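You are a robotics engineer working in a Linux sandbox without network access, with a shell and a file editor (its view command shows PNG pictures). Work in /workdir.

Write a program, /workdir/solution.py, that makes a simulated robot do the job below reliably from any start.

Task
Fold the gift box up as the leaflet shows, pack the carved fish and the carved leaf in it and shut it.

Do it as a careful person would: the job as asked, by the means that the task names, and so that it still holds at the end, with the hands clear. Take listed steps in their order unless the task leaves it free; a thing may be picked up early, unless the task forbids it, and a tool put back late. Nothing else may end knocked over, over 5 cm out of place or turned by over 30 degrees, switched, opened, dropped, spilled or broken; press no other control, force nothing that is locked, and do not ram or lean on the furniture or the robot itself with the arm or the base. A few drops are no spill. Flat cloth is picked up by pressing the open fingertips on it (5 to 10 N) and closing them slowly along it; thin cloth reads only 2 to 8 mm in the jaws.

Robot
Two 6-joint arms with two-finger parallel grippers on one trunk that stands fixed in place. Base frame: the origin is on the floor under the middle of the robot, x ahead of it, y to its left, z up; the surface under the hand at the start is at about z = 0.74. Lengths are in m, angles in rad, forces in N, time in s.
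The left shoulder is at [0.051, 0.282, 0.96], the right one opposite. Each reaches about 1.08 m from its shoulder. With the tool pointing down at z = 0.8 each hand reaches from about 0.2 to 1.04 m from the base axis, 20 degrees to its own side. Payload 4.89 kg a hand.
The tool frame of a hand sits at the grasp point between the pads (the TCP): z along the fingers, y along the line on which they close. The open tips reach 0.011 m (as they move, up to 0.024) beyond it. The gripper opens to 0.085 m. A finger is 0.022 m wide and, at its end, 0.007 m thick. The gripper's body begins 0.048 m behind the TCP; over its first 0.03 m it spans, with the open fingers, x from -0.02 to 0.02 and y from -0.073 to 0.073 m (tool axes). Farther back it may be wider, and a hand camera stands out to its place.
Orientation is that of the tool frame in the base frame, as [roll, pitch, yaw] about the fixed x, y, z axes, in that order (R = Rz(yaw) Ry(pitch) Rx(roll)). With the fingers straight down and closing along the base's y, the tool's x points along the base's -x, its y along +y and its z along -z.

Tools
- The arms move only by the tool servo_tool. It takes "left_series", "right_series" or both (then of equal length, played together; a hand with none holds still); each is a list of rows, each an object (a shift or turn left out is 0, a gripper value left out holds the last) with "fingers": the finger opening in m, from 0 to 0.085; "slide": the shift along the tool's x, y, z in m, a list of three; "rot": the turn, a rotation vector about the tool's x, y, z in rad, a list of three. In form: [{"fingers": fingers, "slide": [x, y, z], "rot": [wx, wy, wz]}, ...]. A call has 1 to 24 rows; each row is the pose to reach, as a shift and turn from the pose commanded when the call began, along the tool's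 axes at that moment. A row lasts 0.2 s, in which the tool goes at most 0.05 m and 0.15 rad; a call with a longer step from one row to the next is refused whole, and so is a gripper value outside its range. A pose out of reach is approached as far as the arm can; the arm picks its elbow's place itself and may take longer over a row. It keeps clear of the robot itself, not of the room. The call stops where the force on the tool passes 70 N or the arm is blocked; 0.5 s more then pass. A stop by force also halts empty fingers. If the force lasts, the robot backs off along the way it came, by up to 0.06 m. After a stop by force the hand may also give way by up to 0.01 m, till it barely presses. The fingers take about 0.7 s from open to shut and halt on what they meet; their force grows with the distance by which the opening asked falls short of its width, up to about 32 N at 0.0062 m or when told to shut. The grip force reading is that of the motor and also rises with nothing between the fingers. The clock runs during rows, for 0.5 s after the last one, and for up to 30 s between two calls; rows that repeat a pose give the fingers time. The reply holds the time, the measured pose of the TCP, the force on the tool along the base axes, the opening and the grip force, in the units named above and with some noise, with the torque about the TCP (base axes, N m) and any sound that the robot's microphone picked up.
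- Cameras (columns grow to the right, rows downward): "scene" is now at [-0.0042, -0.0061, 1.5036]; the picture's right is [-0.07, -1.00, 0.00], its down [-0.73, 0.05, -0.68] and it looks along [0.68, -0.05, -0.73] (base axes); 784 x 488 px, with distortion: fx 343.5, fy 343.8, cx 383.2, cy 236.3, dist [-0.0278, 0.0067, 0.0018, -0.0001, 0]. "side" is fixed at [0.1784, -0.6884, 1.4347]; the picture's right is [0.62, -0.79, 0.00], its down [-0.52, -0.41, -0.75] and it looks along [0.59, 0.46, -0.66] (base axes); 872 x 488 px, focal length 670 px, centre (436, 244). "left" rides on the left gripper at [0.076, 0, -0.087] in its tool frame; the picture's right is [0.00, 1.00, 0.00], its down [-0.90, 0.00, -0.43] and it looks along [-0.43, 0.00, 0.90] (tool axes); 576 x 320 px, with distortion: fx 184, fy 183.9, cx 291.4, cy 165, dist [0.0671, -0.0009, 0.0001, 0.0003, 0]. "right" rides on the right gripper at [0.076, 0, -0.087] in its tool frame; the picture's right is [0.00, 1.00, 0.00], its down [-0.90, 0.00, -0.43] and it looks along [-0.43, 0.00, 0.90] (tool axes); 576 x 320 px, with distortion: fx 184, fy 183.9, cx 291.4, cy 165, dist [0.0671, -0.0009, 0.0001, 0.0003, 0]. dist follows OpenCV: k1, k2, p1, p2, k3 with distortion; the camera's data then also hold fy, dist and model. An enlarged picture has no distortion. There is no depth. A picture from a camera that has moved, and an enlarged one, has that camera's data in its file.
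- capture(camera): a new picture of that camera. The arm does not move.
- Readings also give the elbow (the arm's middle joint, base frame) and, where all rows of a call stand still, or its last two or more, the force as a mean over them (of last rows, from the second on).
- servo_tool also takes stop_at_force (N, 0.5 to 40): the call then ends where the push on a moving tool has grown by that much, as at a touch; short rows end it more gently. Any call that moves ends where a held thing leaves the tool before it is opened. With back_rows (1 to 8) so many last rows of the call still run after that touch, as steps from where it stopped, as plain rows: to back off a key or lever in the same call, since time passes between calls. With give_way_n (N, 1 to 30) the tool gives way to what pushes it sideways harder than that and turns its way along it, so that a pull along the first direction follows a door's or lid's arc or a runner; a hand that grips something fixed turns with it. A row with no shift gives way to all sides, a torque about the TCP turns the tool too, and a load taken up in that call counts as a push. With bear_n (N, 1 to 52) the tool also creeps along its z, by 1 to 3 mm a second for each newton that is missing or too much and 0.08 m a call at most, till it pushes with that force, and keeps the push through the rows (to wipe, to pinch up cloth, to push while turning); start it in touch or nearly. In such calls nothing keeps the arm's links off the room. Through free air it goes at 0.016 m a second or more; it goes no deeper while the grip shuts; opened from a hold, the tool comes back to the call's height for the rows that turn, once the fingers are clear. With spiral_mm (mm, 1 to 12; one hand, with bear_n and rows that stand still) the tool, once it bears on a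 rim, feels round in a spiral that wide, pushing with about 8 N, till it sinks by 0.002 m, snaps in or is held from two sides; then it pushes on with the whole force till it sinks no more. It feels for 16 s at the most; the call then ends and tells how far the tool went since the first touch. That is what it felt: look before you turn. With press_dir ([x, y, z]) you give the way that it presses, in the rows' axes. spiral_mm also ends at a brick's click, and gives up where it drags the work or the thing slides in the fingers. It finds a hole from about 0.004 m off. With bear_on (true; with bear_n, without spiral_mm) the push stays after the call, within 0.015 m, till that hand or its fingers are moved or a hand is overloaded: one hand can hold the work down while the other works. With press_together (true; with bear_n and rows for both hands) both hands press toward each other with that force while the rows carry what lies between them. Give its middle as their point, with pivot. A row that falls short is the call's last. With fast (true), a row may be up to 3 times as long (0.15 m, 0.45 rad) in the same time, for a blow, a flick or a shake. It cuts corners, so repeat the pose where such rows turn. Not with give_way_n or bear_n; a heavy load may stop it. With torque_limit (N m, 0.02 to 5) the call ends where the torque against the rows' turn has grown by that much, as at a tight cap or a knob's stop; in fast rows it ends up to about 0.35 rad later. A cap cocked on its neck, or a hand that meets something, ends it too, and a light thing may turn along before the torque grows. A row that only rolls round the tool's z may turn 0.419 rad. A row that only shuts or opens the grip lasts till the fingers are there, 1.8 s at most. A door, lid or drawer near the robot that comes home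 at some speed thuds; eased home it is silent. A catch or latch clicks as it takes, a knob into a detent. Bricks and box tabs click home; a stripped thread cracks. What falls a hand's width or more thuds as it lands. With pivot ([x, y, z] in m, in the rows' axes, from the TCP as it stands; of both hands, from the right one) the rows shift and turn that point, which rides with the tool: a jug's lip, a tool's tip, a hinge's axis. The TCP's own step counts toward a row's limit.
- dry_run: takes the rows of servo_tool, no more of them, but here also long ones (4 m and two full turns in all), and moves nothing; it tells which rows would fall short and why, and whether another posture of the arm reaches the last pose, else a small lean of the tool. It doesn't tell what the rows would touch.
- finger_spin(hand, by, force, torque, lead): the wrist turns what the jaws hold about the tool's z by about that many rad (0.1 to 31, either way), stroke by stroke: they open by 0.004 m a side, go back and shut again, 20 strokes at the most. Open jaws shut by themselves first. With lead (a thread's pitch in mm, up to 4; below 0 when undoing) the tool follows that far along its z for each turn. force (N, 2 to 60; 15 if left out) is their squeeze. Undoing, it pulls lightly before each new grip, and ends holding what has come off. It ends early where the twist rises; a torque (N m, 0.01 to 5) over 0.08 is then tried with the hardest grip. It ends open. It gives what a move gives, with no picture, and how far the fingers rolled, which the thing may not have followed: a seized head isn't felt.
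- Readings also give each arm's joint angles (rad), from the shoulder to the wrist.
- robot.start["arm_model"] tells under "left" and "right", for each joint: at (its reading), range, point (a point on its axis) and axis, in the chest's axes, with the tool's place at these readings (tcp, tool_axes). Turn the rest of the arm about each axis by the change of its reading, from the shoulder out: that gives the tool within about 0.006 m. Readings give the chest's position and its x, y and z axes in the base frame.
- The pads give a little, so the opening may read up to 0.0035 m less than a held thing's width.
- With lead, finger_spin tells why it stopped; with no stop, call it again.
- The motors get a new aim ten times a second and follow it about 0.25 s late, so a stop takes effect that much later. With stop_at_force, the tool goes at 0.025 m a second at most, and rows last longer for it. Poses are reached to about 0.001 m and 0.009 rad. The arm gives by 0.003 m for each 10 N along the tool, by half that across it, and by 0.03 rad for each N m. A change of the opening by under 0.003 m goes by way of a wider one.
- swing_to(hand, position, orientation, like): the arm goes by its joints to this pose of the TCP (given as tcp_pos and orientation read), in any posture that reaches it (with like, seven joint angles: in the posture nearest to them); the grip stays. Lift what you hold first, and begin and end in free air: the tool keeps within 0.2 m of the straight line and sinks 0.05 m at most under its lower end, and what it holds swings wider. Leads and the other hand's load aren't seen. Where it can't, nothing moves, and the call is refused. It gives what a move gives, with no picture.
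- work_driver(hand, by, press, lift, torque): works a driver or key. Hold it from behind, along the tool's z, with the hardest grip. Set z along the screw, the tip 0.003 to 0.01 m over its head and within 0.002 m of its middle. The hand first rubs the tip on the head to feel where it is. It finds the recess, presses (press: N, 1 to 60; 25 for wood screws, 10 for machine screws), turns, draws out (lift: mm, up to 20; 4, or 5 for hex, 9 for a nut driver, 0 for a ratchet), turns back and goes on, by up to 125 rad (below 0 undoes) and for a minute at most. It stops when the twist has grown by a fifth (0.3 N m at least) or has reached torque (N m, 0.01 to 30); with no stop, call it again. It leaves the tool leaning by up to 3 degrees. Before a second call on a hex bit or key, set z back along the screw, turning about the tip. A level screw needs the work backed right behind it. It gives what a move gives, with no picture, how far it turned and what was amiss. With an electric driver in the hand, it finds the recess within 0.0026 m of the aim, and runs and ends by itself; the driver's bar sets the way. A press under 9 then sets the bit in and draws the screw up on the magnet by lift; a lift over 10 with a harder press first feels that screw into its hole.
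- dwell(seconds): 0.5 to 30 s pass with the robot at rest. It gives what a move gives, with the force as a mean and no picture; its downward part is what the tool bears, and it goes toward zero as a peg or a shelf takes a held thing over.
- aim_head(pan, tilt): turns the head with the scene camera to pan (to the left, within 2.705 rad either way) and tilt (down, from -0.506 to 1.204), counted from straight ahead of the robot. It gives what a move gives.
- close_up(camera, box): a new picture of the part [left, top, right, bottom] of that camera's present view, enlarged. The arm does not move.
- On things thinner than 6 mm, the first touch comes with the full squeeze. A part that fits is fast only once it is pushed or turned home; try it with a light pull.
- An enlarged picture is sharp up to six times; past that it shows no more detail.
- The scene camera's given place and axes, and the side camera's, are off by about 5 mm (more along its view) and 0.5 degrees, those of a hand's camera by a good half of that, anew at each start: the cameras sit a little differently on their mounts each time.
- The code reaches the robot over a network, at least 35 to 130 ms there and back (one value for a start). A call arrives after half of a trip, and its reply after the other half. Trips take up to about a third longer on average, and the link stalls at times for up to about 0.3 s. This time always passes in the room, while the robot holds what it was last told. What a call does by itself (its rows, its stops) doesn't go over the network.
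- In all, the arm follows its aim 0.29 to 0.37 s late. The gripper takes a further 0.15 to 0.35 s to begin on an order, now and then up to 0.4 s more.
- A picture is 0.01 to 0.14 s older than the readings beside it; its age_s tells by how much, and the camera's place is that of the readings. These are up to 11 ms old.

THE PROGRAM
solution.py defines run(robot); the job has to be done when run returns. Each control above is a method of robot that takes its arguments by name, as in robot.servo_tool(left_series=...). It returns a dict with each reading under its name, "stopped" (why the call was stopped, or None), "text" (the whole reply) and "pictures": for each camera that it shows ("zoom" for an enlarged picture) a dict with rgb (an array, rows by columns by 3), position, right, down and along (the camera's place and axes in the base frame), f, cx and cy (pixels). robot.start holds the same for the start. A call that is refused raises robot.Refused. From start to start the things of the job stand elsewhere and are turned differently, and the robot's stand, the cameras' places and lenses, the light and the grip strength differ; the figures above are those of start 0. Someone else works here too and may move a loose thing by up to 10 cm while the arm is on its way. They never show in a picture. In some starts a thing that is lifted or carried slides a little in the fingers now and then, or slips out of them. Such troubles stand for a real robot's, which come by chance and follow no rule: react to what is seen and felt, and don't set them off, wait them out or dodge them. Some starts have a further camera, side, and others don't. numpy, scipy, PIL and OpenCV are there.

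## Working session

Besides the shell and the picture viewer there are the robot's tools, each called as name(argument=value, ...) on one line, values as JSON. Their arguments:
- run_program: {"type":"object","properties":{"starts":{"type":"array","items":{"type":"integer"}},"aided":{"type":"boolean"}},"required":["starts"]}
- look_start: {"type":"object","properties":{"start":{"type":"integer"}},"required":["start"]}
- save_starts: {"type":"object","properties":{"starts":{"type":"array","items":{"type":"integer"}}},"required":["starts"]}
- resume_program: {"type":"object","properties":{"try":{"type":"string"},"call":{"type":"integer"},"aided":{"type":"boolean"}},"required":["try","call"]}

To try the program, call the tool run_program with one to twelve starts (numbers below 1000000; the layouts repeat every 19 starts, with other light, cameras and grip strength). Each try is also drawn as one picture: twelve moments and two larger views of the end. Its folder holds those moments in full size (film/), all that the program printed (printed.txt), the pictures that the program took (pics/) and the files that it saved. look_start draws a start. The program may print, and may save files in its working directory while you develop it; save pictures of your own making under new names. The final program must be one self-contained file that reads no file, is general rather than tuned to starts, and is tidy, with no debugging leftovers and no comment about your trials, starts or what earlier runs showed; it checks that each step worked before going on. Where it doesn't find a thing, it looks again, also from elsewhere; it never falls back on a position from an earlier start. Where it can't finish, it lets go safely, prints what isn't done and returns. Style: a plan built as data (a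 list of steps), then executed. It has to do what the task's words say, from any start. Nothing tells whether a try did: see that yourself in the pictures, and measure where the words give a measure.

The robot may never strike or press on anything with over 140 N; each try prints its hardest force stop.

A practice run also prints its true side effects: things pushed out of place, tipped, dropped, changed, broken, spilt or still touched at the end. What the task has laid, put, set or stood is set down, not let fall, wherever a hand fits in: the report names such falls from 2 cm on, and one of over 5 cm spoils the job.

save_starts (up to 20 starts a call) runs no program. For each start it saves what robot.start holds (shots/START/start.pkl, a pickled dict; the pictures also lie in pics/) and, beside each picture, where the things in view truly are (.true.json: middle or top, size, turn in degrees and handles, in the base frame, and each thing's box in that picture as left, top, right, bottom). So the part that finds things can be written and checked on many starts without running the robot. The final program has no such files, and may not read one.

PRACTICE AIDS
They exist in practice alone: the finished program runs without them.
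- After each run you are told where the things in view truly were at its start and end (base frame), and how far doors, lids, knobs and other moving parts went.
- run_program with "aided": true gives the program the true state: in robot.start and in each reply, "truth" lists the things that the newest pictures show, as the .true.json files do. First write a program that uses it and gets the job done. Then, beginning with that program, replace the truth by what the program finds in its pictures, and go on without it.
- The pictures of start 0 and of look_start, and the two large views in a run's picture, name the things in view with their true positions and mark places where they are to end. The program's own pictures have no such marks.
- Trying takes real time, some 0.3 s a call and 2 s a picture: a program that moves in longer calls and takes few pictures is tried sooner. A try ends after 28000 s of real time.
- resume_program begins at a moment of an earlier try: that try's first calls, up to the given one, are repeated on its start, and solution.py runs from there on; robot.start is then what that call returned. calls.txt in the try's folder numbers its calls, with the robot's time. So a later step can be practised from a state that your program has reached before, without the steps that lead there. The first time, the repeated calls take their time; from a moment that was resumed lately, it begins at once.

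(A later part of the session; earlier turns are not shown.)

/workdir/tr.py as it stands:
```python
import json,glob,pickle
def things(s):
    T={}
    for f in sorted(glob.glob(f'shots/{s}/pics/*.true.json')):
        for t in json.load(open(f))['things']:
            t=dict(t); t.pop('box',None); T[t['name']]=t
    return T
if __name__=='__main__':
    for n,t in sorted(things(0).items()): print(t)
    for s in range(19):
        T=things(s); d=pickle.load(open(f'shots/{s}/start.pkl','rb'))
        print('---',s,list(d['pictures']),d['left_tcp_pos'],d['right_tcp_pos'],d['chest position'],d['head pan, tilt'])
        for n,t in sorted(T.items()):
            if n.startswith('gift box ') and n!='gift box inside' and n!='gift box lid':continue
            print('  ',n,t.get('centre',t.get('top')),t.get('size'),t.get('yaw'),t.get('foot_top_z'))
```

View /workdir/pics/m0.png

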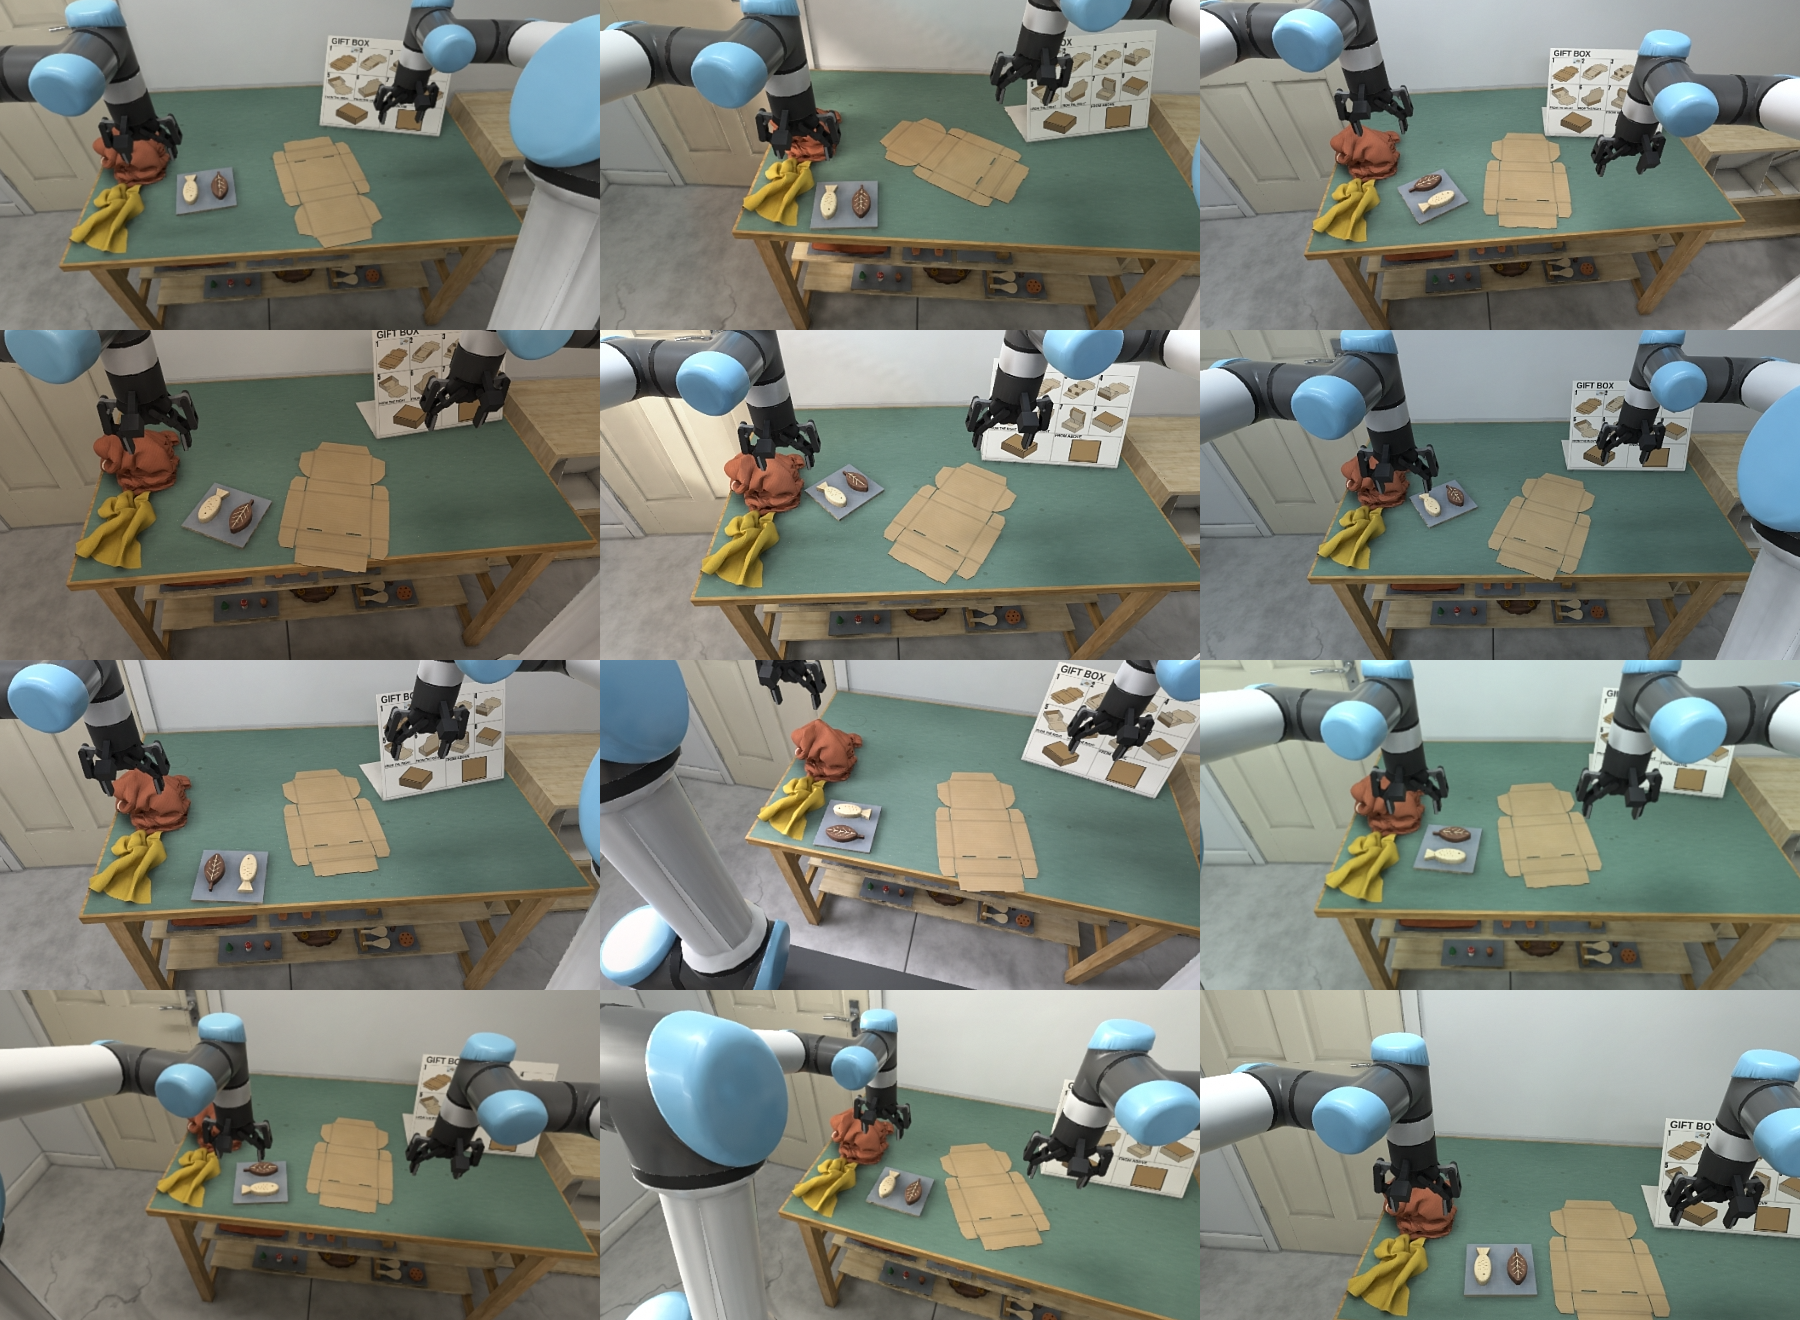

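View /workdir/pics/m1.png

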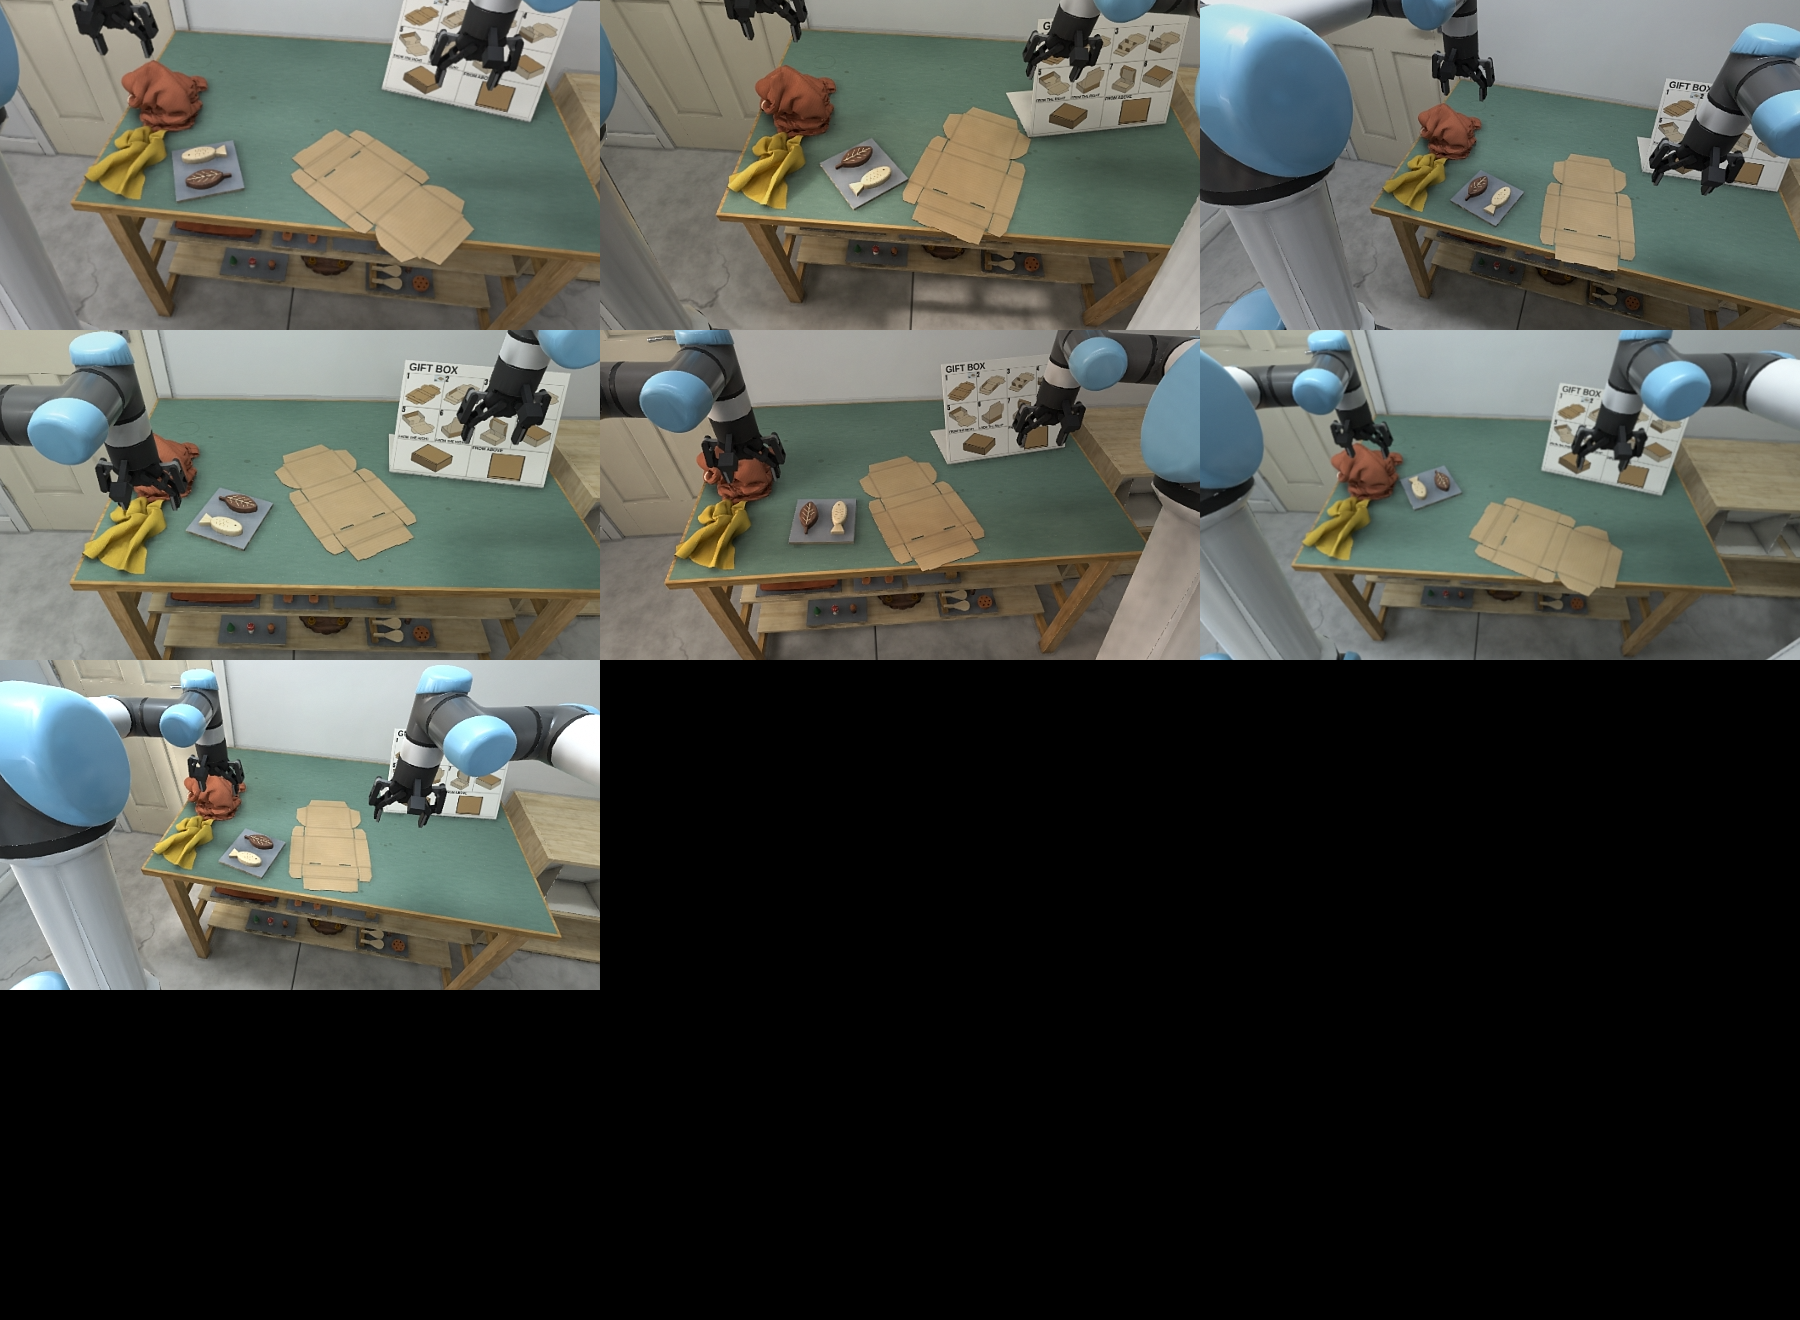

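```bash
cd /workdir; cat > solution.py <<'E'
import numpy as np, pickle
from PIL import Image
def proj(p,X):
    d=np.array(X)-p['position']; z=d@p['along']
    return p['cx']+p['f']*(d@p['right'])/z, p['cy']+p['f']*(d@p['down'])/z
def run(robot):
    r=robot.swing_to(hand='right',position=[0.5,-0.75,1.0],orientation=[3.1416,0,3.1416])
    print(r['text'])
    r=robot.aim_head(pan=-0.4,tilt=0.6)
    p=robot.capture(camera='scene')['pictures']['scene']
    u,v=proj(p,[0.886,-0.507,0.873])
    r=robot.close_up(camera='scene',box=[u-110,v-70,u+110,v+70])
    print(r['text'], r['pictures']['zoom']['rgb'].shape)
    print(r.keys())
    for du in (-40,40):
        for dv in (-25,15):
            robot.close_up(camera='scene',box=[u+du-55,v+dv-35,u+du+55,v+dv+35])
    u,v=proj(p,[0.65,-0.17,0.74])
    r=robot.close_up(camera='scene',box=[u-140,v-90,u+140,v+90])
    print(r['truth'])
    # hand camera at the leaflet
    r=robot.swing_to(hand='right',position=[0.72,-0.54,0.93],orientation=[3.1416,1.45,3.1416+0.22])
    r=robot.capture(camera='right')
E
```

```text
(no output)
```

run_program(starts=[13], aided=true)

```text
start 13: the program ran to its end; ended at 11 s after 11 calls; force stops 0; side effects: none; picture: runs/002_start13/film.png
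truly, at the start (base frame, m): gift box middle [0.581, -0.143, 0.741], turned -110.0 degrees; carved fish middle [0.552, 0.091, 0.758], turned -51.0 degrees; gift box inside top [0.582, -0.144, 0.743], turned -110.0 degrees; carved leaf middle [0.617, 0.145, 0.758], turned -51.0 degrees; gift box right lid wing middle [0.712, -0.297, 0.741], turned to 0.0 degrees (shut 90.0, open 0.0); gift box right back ear middle [0.626, -0.276, 0.741], turned to 0.0 degrees (shut 90.0, open 0.0); gift box lid middle [0.743, -0.203, 0.741], turned to -0.0 degrees (shut 90.0, open 0.0); gift box back wall middle [0.664, -0.174, 0.741], turned to -0.0 degrees (shut 90.0, open 0.0); gift box lid flap middle [0.818, -0.23, 0.741], turned to 0.0 degrees (shut 90.0, open 0.0); gift box right side middle [0.543, -0.246, 0.741], turned to 0.0 degrees (shut 90.0, open 0.0); gift box left lid wing middle [0.78, -0.111, 0.741], turned to 0.0 degrees (shut 90.0, open 0.0); orange t-shirt middle [0.791, 0.327, 0.783], its own corners (two of the hem, then the upper outer ends) [[0.8, 0.233, 0.744], [0.774, 0.337, 0.742], [0.919, 0.247, 0.752], [0.725, 0.263, 0.741]], the middle of its top edge [0.824, 0.437, 0.744], 12% lying open; box leaflet middle [0.886, -0.507, 0.873], turned -77.0 degrees; gift box left back ear middle [0.701, -0.072, 0.741], turned to 0.0 degrees (shut 90.0, open 0.0); duster middle [0.586, 0.349, 0.758], its own corners [[0.647, 0.412, 0.741], [0.688, 0.293, 0.753], [0.46, 0.288, 0.741], [0.544, 0.456, 0.741]], 34% lying open; gift box right front ear middle [0.457, -0.214, 0.741], turned to -0.0 degrees (shut 90.0, open 0.0)
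truly, at the end (base frame, m): gift box middle [0.581, -0.143, 0.741], turned -110.0 degrees; carved fish middle [0.552, 0.091, 0.758], turned -51.0 degrees; gift box inside top [0.582, -0.144, 0.743], turned -110.0 degrees; carved leaf middle [0.617, 0.145, 0.758], turned -51.0 degrees; box leaflet middle [0.886, -0.507, 0.873], turned -77.0 degrees; gift box right lid wing middle [0.712, -0.297, 0.741], turned to 0.0 degrees (shut 90.0, open 0.0); orange t-shirt middle [0.791, 0.327, 0.783], its own corners (two of the hem, then the upper outer ends) [[0.8, 0.233, 0.744], [0.774, 0.337, 0.742], [0.919, 0.247, 0.752], [0.725, 0.263, 0.741]], the middle of its top edge [0.824, 0.437, 0.744], 12% lying open; duster middle [0.586, 0.349, 0.758], its own corners [[0.647, 0.412, 0.741], [0.688, 0.293, 0.753], [0.46, 0.288, 0.741], [0.544, 0.456, 0.741]], 34% lying open; gift box right back ear middle [0.626, -0.276, 0.741], turned to 0.0 degrees (shut 90.0, open 0.0); gift box lid flap middle [0.818, -0.23, 0.741], turned to 0.0 degrees (shut 90.0, open 0.0); order board middle [0.585, 0.118, 0.744], turned -51.0 degrees; gift box lid middle [0.743, -0.203, 0.741], turned to -0.0 degrees (shut 90.0, open 0.0); gift box right side middle [0.543, -0.246, 0.741], turned to 0.0 degrees (shut 90.0, open 0.0); gift box back wall middle [0.664, -0.174, 0.741], turned to -0.0 degrees (shut 90.0, open 0.0)
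truly, parts that move: gift box right lid wing turns from 90 (shut) to 0 (open) degrees: 0 at the start, 0 to 0 on the way, 0 at the end; gift box right back ear turns from 90 (shut) to 0 (open) degrees: 0 at the start, 0 to 0 on the way, 0 at the end; gift box lid turns from 90 (shut) to 0 (open) degrees: -0 at the start, -0 to -0 on the way, -0 at the end; gift box back wall turns from 90 (shut) to 0 (open) degrees: -0 at the start, -0 to -0 on the way, -0 at the end; gift box lid flap turns from 90 (shut) to 0 (open) degrees: 0 at the start, 0 to 0 on the way, 0 at the end; gift box right side turns from 90 (shut) to 0 (open) degrees: 0 at the start, 0 to 0 on the way, 0 at the end; gift box left lid wing turns from 90 (shut) to 0 (open) degrees: 0 at the start, 0 to 0 on the way, 0 at the end; gift box left back ear turns from 90 (shut) to 0 (open) degrees: 0 at the start, 0 to 0 on the way, 0 at the end
t: 2.8
left_tcp_pos: [0.6539, 0.2899, 1.0761]
left_orientation: [-3.142, 0.0, -3.142]
left_wrist_force: [0.1, -0.3, -0.2]
left_ft_torque: [0.04, -0.01, 0.0]
left_finger_gap: 0.0852
left_finger_force: 0.0
left_joint angles: [-0.007, 0.25, 0.0, 1.459, 1.709, 1.571, -0.005]
left_elbow: [0.1624, 0.4157, 1.3735]
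right_tcp_pos: [0.5011, -0.749, 1.0003]
right_orientation: [3.142, 0.0, -3.14]
right_wrist_force: [0.4, -0.2, 0.0]
right_ft_torque: [0.02, -0.01, -0.01]
right_finger_gap: 0.0852
right_finger_force: 0.1
right_joint angles: [-0.887, 0.157, 0.0, 1.772, 1.93, 1.571, -0.888]
right_elbow: [0.1105, -0.4684, 1.3787]
chest position: [-0.0001, 0.0, 0.96]
chest axes: [[1.0, 0.0, 0.0], [0.0, 1.0, 0.0], [0.0, 0.0, 1.0]]
head pan, tilt: [0.07, 0.93]
3.48 times; it has an f, cx and cy of its own (488, 784, 3)
dict_keys(['stopped', 'text', '3.48 times; it has an f, cx and cy of its own', 'truth', 'pictures'])
[{'name': 'gift box', 'centre': [0.581, -0.143, 0.741], 'size': [0.173, 0.133, 0.003], 'yaw': -110.0, 'tilt': 0, 'foot_top_z': [0.74, 0.743]}, {'name': 'carved fish', 'centre': [0.552, 0.091, 0.758], 'size': [0.11, 0.041, 0.019], 'yaw': -51.0, 'tilt': 0, 'foot_top_z': [0.749, 0.768]}, {'name': 'gift box inside', 'top': [0.582, -0.144, 0.743], 'size': [0.146, 0.096], 'yaw': -110.0}, {'name': 'carved leaf', 'centre': [0.617, 0.145, 0.758], 'size': [0.109, 0.05, 0.018], 'yaw': -51.0, 'tilt': 0, 'foot_top_z': [0.749, 0.767]}, {'name': 'orange t-shirt', 'centre': [0.791, 0.327, 0.783], 'corners': [[0.691, 0.361, 0.749], [0.716, 0.24, 0.742], [0.939, 0.262, 0.747], [0.864, 0.436, 0.75]], 'top_z': 0.883, 'own_corners': [[0.8, 0.233, 0.744], [0.774, 0.337, 0.742], [0.919, 0.247, 0.752], [0.725, 0.263, 0.741]], 'lies_open': 0.12, 'neck': [0.824, 0.437, 0.744]}, {'name': 'duster', 'centre': [0.586, 0.349, 0.758], 'corners': [[0.46, 0.288, 0.741], [0.688, 0.293, 0.753], [0.663, 0.42, 0.741], [0.5, 0.44, 0.754]], 'top_z': 0.801, 'own_corners': [[0.647, 0.412, 0.741], [0.688, 0.293, 0.753], [0.46, 0.288, 0.741], [0.544, 0.456, 0.741]], 'lies_open': 0.34}, {'name': 'order board', 'centre': [0.585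, 0.118, 0.744], 'size': [0.16, 0.17, 0.009], 'yaw': -51.0, 'tilt': 0, 'foot_top_z': [0.74, 0.749]}]
```

```bash
cd /workdir; ls -R runs/002_start13 | head -80; cat runs/002_start13/calls.txt
```

```text
runs/002_start13:
calls.txt
film
film.png
pics
printed.txt
solution.py

runs/002_start13/film:
00_0s.png
01_0s.png
02_4s.png
03_4s.png
04_4s.png
05_4s.png
06_11s.png
07_11s.png
08_11s.png
09_11s.png
10_11s.png
11_11s.png

runs/002_start13/pics:
000_left.json
000_left.png
000_right.json
000_right.png
000_scene.json
000_scene.png
000_side.json
000_side.png
003_scene.json
003_scene.png
004_zoom.json
004_zoom.png
005_zoom.json
005_zoom.png
006_zoom.json
006_zoom.png
007_zoom.json
007_zoom.png
008_zoom.json
008_zoom.png
009_zoom.json
009_zoom.png
012_right.json
012_right.png
1 2.8 s swing_to
2 4.2 s aim_head
3 4.2 s capture
4 4.3 s close_up
5 4.4 s close_up
6 4.5 s close_up
7 4.5 s close_up
8 4.6 s close_up
9 4.7 s close_up
10 10.8 s swing_to
11 10.9 s capture
```

View /workdir/runs/002_start13/film.png

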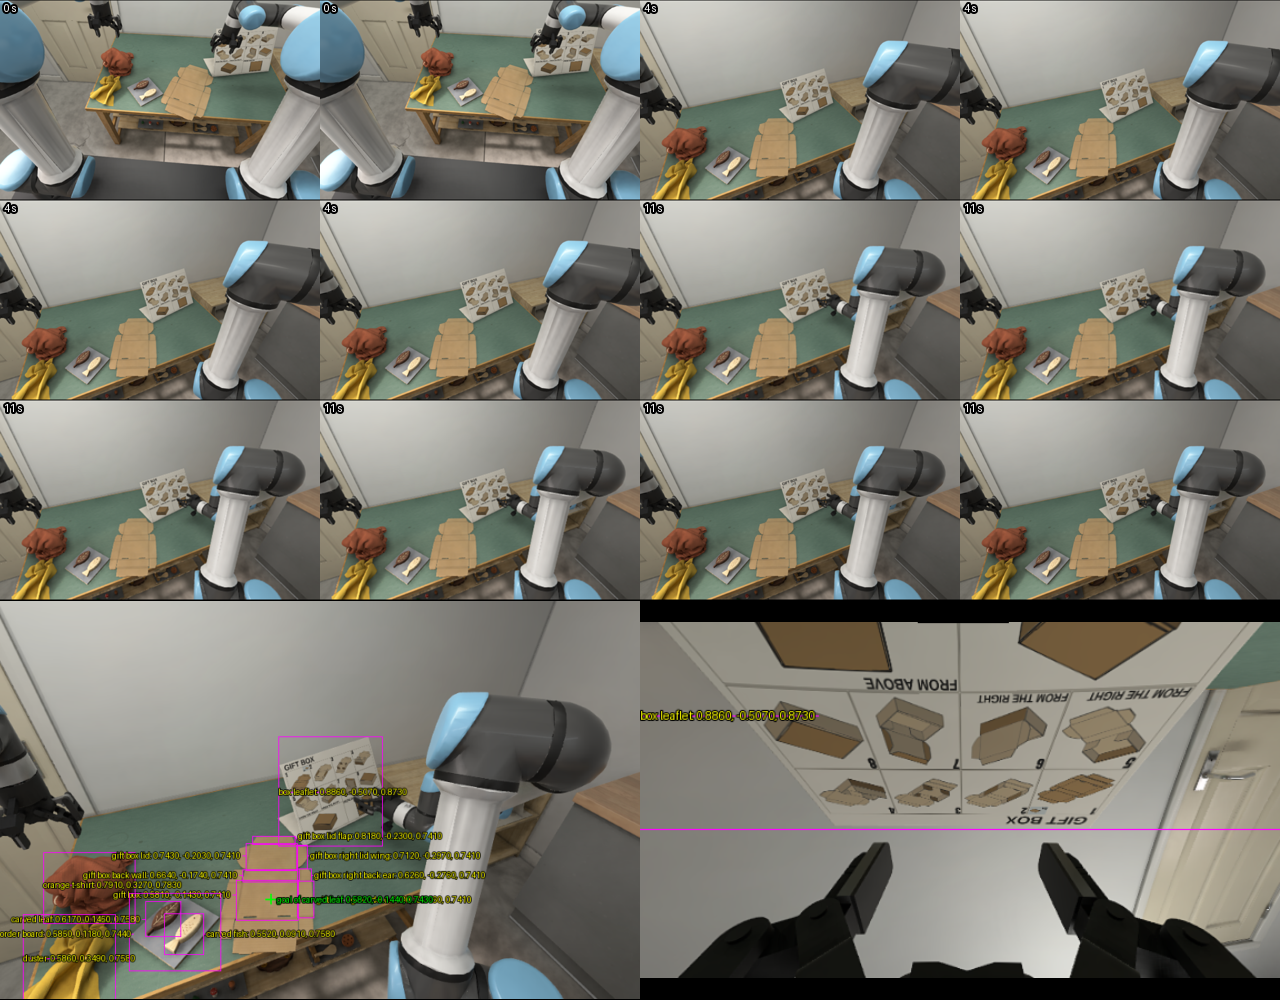

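```bash
cd /workdir; cat > mont.py <<'E'
import sys
from PIL import Image, ImageDraw
def mont(files,out,cols=2,w=784):
    ims=[Image.open(f).convert('RGB') for f in files]
    ims=[i.resize((w,int(i.height*w/i.width)),Image.LANCZOS) for i in ims]
    h=max(i.height for i in ims); rows=(len(ims)+cols-1)//cols
    M=Image.new('RGB',(cols*w,rows*h))
    for k,i in enumerate(ims):
        d=ImageDraw.Draw(i); t=files[k].split('/')[-1][:-4]; d.rectangle((0,0,6*len(t)+4,12),fill='black'); d.text((2,0),t,fill='yellow')
        M.paste(i,((k%cols)*w,(k//cols)*h))
    M.save(out)
if __name__=='__main__':
    mont(sys.argv[4:],sys.argv[1],int(sys.argv[2]),int(sys.argv[3]))
E
python3 mont.py pics/a.png 2 940 runs/002_start13/pics/00[5-8]_zoom.png runs/002_start13/pics/00[49]_zoom.png
```

```text
(no output)
```

View /workdir/pics/a.png

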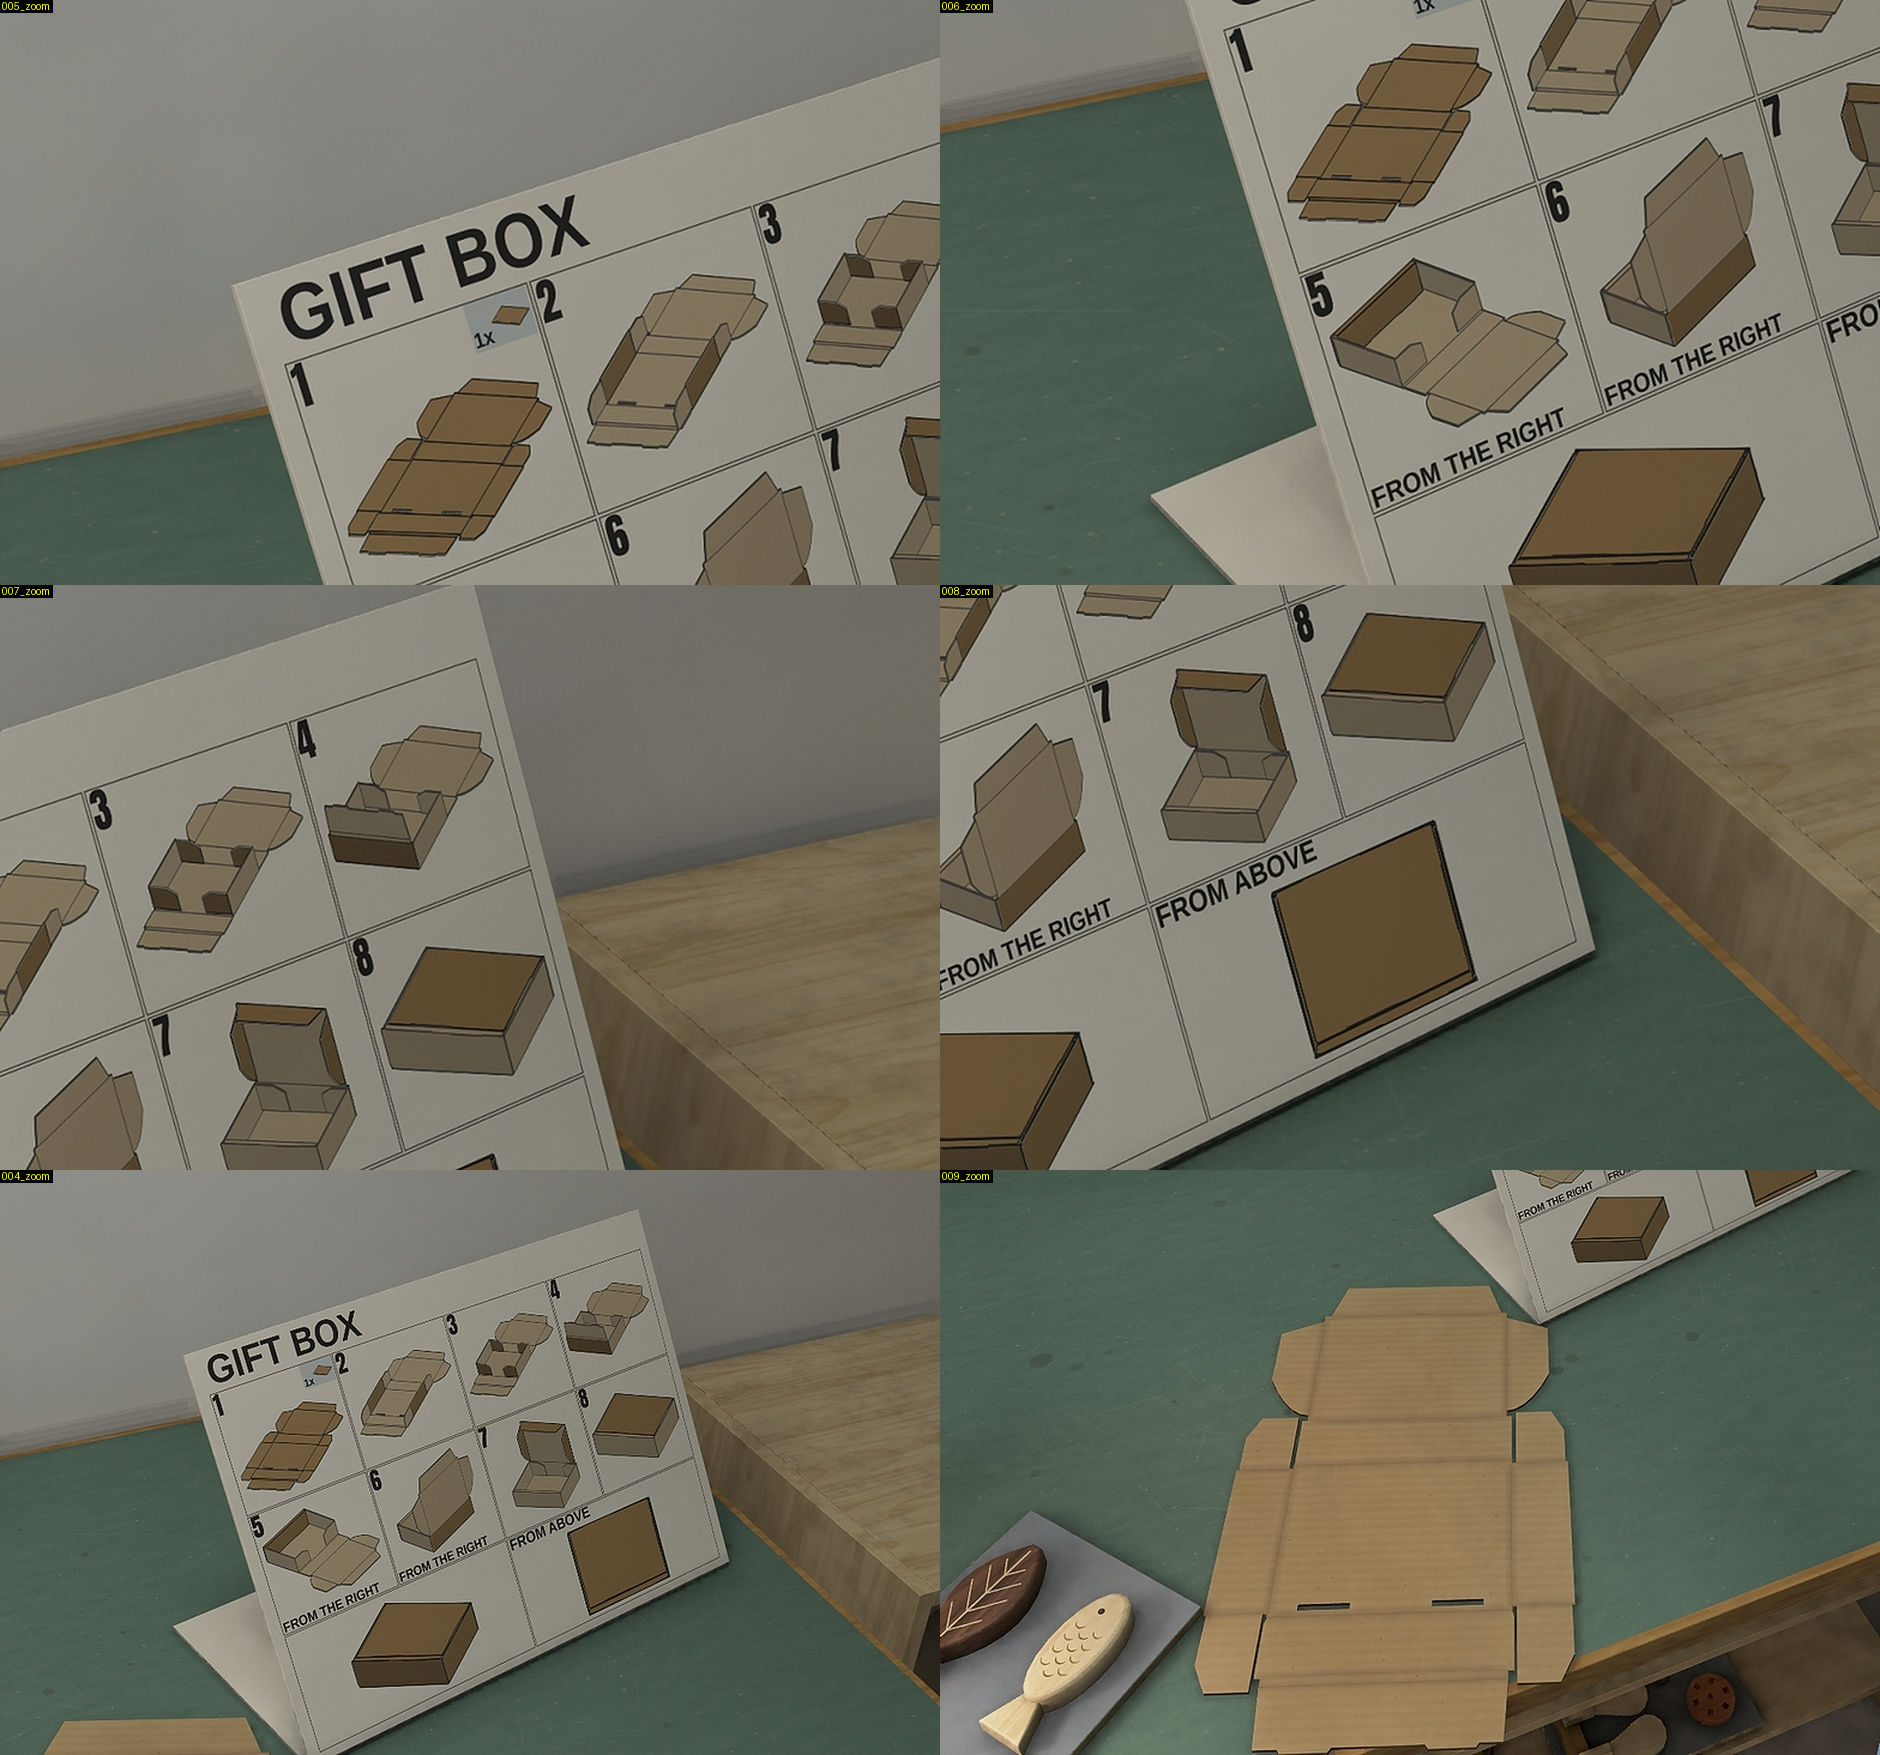

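```bash
cd /workdir; cat > geo0.py <<'E'
from tr import things
import numpy as np, collections
A=collections.defaultdict(list)
for s in range(19):
    T=things(s); b=T['gift box']; c=np.array(b['centre'][:2]); a=np.radians(b['yaw'])
    for k in ('gift box lid flap','gift box lid'):
        if k in T:
            d=np.array(T[k]['centre'][:2])-c; a=np.arctan2(d[1],d[0])-np.pi/2; break
    R=np.array([[np.cos(a),np.sin(a)],[-np.sin(a),np.cos(a)]])
    for n,t in T.items():
        if 'pivot' in t:
            h=t.get('handles',[[np.nan]*3])[0]
            A[n].append(np.r_[R@(np.array(t['centre'][:2])-c),R@(np.array(t['pivot'][:2])-c),R@(np.array(h[:2])-c),R@np.array(t['axis'][:2])/1000,np.array(t['shut_open'])/1000])
np.set_printoptions(precision=1,suppress=True,linewidth=200)
for n,v in sorted(A.items()): print(f'{n:28s}',len(v),np.mean(v,0)*1000)
E
python3 geo0.py
cat > rect.py <<'E'
import numpy as np, cv2, json
def load(f):
    p=json.load(open(f[:-4]+'.json')); p={k:(np.array(v) if isinstance(v,list) else v) for k,v in p.items()}; p['rgb']=cv2.imread(f)[:,:,::-1].copy(); return p
def proj(p,X):
    d=np.asarray(X)-p['position']; z=d@p['along']; x=d@p['right']/z; y=d@p['down']/z
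    if 'dist' in p:
        k1,k2,p1,p2,k3=p['dist']; r2=x*x+y*y; g=1+k1*r2+k2*r2**2+k3*r2**3
        x,y=x*g+2*p1*x*y+p2*(r2+2*x*x), y*g+p1*(r2+2*y*y)+2*p2*x*y
    return np.stack([p['cx']+p['f']*x,p['cy']+p.get('fy',p['f'])*y],-1)
def rect(p,c,yaw,xr,yr,res,z=0.743):
    xs=np.arange(xr[0],xr[1],res); ys=np.arange(yr[1],yr[0],-res); X,Y=np.meshgrid(xs,ys)
    W=np.stack([c[0]+np.cos(yaw)*X-np.sin(yaw)*Y,c[1]+np.sin(yaw)*X+np.cos(yaw)*Y,np.full_like(X,z)],-1)
    uv=(proj(p,W)-0.5).astype(np.float32)
    return cv2.remap(p['rgb'],uv[...,0],uv[...,1],cv2.INTER_CUBIC)
E
cat runs/002_start13/pics/009_zoom.json
```

```text
gift box back wall           15 [-0.2 89.2 -0.1 66.6  nan  nan  1.  -0.  90.   0. ]
gift box front wall          16 [ -0.2 -89.3  -0.3 -66.6   nan   nan  -1.    0.   90.    0. ]
gift box inner wall          15 [  -0.3 -140.7   -0.5 -118.4   -0.5 -154.7   -1.    -0.    90.     0. ]
gift box left back ear       11 [-108.9   88.7 -109.7   63.5 -100.   107.7    1.    -0.    90.     0. ]
gift box left front ear      15 [-109.3  -91.8 -110.1  -63.1 -100.1 -114.2   -1.     0.    90.     0. ]
gift box left lid wing       7 [ -98.8  176.   -82.2  173.3 -111.3  186.2    0.     1.    90.     0. ]
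gift box left side           14 [-109.4    0.1  -86.7    0.     nan    nan    0.     1.    90.     0. ]
gift box lid                 7 [ -0.  173.3   0.3 111.4   nan   nan   1.   -0.   90.    0. ]
gift box lid flap            5 [  0.  252.6  -0.  234.5  -0.1 263.4   1.   -0.   90.    0. ]
gift box right back ear      16 [108.8  88.4 109.7  63.  104.8 107.5   1.   -0.   90.    0. ]
gift box right front ear     16 [ 108.7  -92.1  109.5  -63.3  104.5 -114.1   -1.     0.    90.     0. ]
gift box right lid wing      8 [ 99.  175.9  82.2 173.2 111.2 186.1  -0.   -1.   90.    0. ]
gift box right side          17 [109.   -0.2  86.3  -0.1   nan   nan  -0.   -1.   90.    0. ]
gift box wall top            16 [  -0.2 -115.3   -0.3 -111.7    nan    nan   -1.     0.    90.     0. ]
{"position": [-0.0019, -0.0356, 1.5229], "right": [-0.389, -0.9212, 0.0], "down": [-0.5201, 0.2196, -0.8254], "along": [0.7604, -0.3211, -0.5645], "f": 1007.6, "cx": 527.0, "cy": -43.2, "age_s": 0.028}
```

```bash
cd /workdir; cat > devlib.py <<'E'
import numpy as np, cv2, pickle, time
from scipy.spatial.transform import Rotation as Rot
np.set_printoptions(precision=4,suppress=True,linewidth=200)
def unit(v):
    v=np.asarray(v,float); return v/np.linalg.norm(v)
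def rot(axis,deg): return Rot.from_rotvec(unit(axis)*np.radians(deg)).as_matrix()
EX,EY,EZ=np.eye(3)
DOWN=np.diag([-1.,1,-1])
def frame(z,x):
    z=unit(z); x=np.asarray(x,float); x=unit(x-z*(x@z)); return np.column_stack([x,np.cross(z,x),z])
def proj(p,X):
    d=np.asarray(X)-p['position']; z=d@p['along']; x=d@p['right']/z; y=d@p['down']/z
    if 'dist' in p:
        k1,k2,p1,p2,k3=p['dist']; r2=x*x+y*y; g=1+k1*r2+k2*r2**2+k3*r2**3
        x,y=x*g+2*p1*x*y+p2*(r2+2*x*x), y*g+p1*(r2+2*y*y)+2*p2*x*y
    return np.stack([p['cx']+p['f']*x,p['cy']+p.get('fy',p['f'])*y],-1)
class Rig:
    def __init__(s,robot):
        s.r=robot; s.last=robot.start; s.cmd={}; s.cams=dict(robot.start.get('pictures',{}))
        if 'left_tcp_pos' not in s.last: s.last=robot.dwell(seconds=0.5)
        for h in('left','right'): s.sync(h)
    def meas(s,h): return np.array(s.last[h+'_tcp_pos']),Rot.from_euler('xyz',s.last[h+'_orientation']).as_matrix()
    def force(s,h): return np.array(s.last[h+'_wrist_force'])
    def sync(s,h): s.cmd[h]=s.meas(h)
    def play(s,step=0.04,turn=0.14,**kw):
        """paths: left=[(p,R,g)...]"""
        paths={h:kw.pop(h) for h in('left','right') if h in kw}
        dense={h:[] for h in paths}; prev={h:s.cmd[h] for h in paths}
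        for i in range(max(len(v) for v in paths.values())):
            n=1; seg={}
            for h,v in paths.items():
                w=v[min(i,len(v)-1)]; p,R=np.array(w[0],float),w[1]; g=w[2] if len(w)>2 else None
                rv=Rot.from_matrix(R@prev[h][1].T).as_rotvec()
                n=max(n,int(np.ceil(np.linalg.norm(p-prev[h][0])/step)),int(np.ceil(np.linalg.norm(rv)/turn))); seg[h]=(p,R,g,rv)
            for h,(p,R,g,rv) in seg.items():
                for k in range(1,n+1): dense[h].append((prev[h][0]+(p-prev[h][0])*k/n,Rot.from_rotvec(rv*k/n).as_matrix()@prev[h][1],g))
                prev[h]=(p,R)
        N=len(next(iter(dense.values())))
        for a in range(0,N,24):
            args={}
            for h,v in dense.items():
                p0,R0=s.cmd[h]; rows=[]
                for p,R,g in v[a:a+24]:
                    row={'slide':(R0.T@(p-p0)).tolist(),'rot':Rot.from_matrix(R0.T@R).as_rotvec().tolist()}
                    if g is not None: row['fingers']=float(g)
                    rows.append(row)
                args[h+'_series']=rows; s.cmd[h]=(p,R)
            s.last=s.r.servo_tool(**args,**kw)
            ex=s.extra()
            if ex: print('   >>',ex)
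            if s.last['stopped']:
                for h in dense: s.sync(h)
                return s.last['stopped']
    def extra(s):
        return [l for l in s.last['text'].split('\n') if not l.startswith(('t:','left_tcp','right_tcp','left_ori','right_ori','left_wrist_force:','right_wrist_force:','left_ft','right_ft','left_fi','right_fi','left_j','right_j','left_e','right_e','chest','head'))]
    def swing(s,h,p,R,like=None):
        kw={} if like is None else {'like':like}
        s.last=s.r.swing_to(hand=h,position=list(map(float,p)),orientation=Rot.from_matrix(R).as_euler('xyz').tolist(),**kw); s.cmd[h]=(np.array(p,float),R)
    def show(s,tag='',hands=('left','right')):
        o=f'[{s.last["t"]:.1f}] {tag}'
        for h in hands:
            p,R=s.meas(h)
            o+=f' | {h[0]} {np.round(p*1000,1)} err {np.round((p-s.cmd[h][0])*1000,1)} {np.round(np.degrees(Rot.from_matrix(R@s.cmd[h][1].T).as_rotvec()),1)} F {s.force(h)} g {s.last[h+"_finger_gap"]*1000:.1f}'
        print(o)
    def cap(s,cam):
        r=s.r.capture(camera=cam); s.cams[cam]=r['pictures'][cam]; s.truth=r.get('truth'); return s.cams[cam]
    def zoom(s,cam,X,half,fresh=False):
        if fresh or cam not in s.cams: s.cap(cam)
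        p=s.cams[cam]; u,v=proj(p,X); H,W=p['rgb'].shape[:2]
        w=min(W/2,half*p['f']/((np.asarray(X)-p['position'])@p['along'])); h=w*H/W
        u=np.clip(u,w,W-w); v=np.clip(v,h,H-h)
        r=s.r.close_up(camera=cam,box=[float(u-w),float(v-h),float(u+w),float(v+h)]); s.truth=r.get('truth'); return r['pictures']['zoom']
E
cat > e1.py <<'E'
def run(robot):
    g=Rig(robot)
    c=np.array([0.581,-0.143,0.743]); B=rot(EZ,-110)
    # camera straight down over blank
    R=rot(EZ,-20)@rot(EY,25.5)@DOWN
    t0=time.time()
    for y in (-0.08,0.05,0.19):
        cam=c+B@np.array([0,y,0.25])
        g.play(right=[(cam-R@np.array([0.076,0,-0.087]),R)],left=[([0.6,0.35,1.0],DOWN)]); g.show()
        print(g.last.keys(), list(g.last['pictures']), time.time()-t0)
        g.zoom('right',c+B@np.array([0,y,0]),0.18,True)
    print(g.last['text'])
    # gripper pictures: side camera and left camera
    P=np.array([0.62,-0.12,0.95])
    Rl=frame([0,-0.903,0.43],[0,0,1]) 
    Rl=frame([0,-0.903,-0.43],[0,0,-1]) 
    g.play(right=[(P,DOWN)],left=[(np.array([0.62,0.33,1.0])-Rl@np.array([0.076,0,-0.087]),Rl)]); g.show()
    g.zoom('left',P+[0,0,0.07],0.22,True)
    for gap in (0.085,0.04,0.0):
        R=rot(EZ,90)@DOWN
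        g.play(right=[(P,R,gap)]*6); g.show()
        g.zoom('left',P+[0,0,0.04],0.14)
    g.zoom('left',P+[0,0,0.1],0.3)
    g.play(right=[(P,DOWN,0)]); g.show()
    g.zoom('left',P+[0,0,0.04],0.14)
    print(time.time()-t0)
E
cat devlib.py e1.py > solution.py
```

```text
(no output)
```

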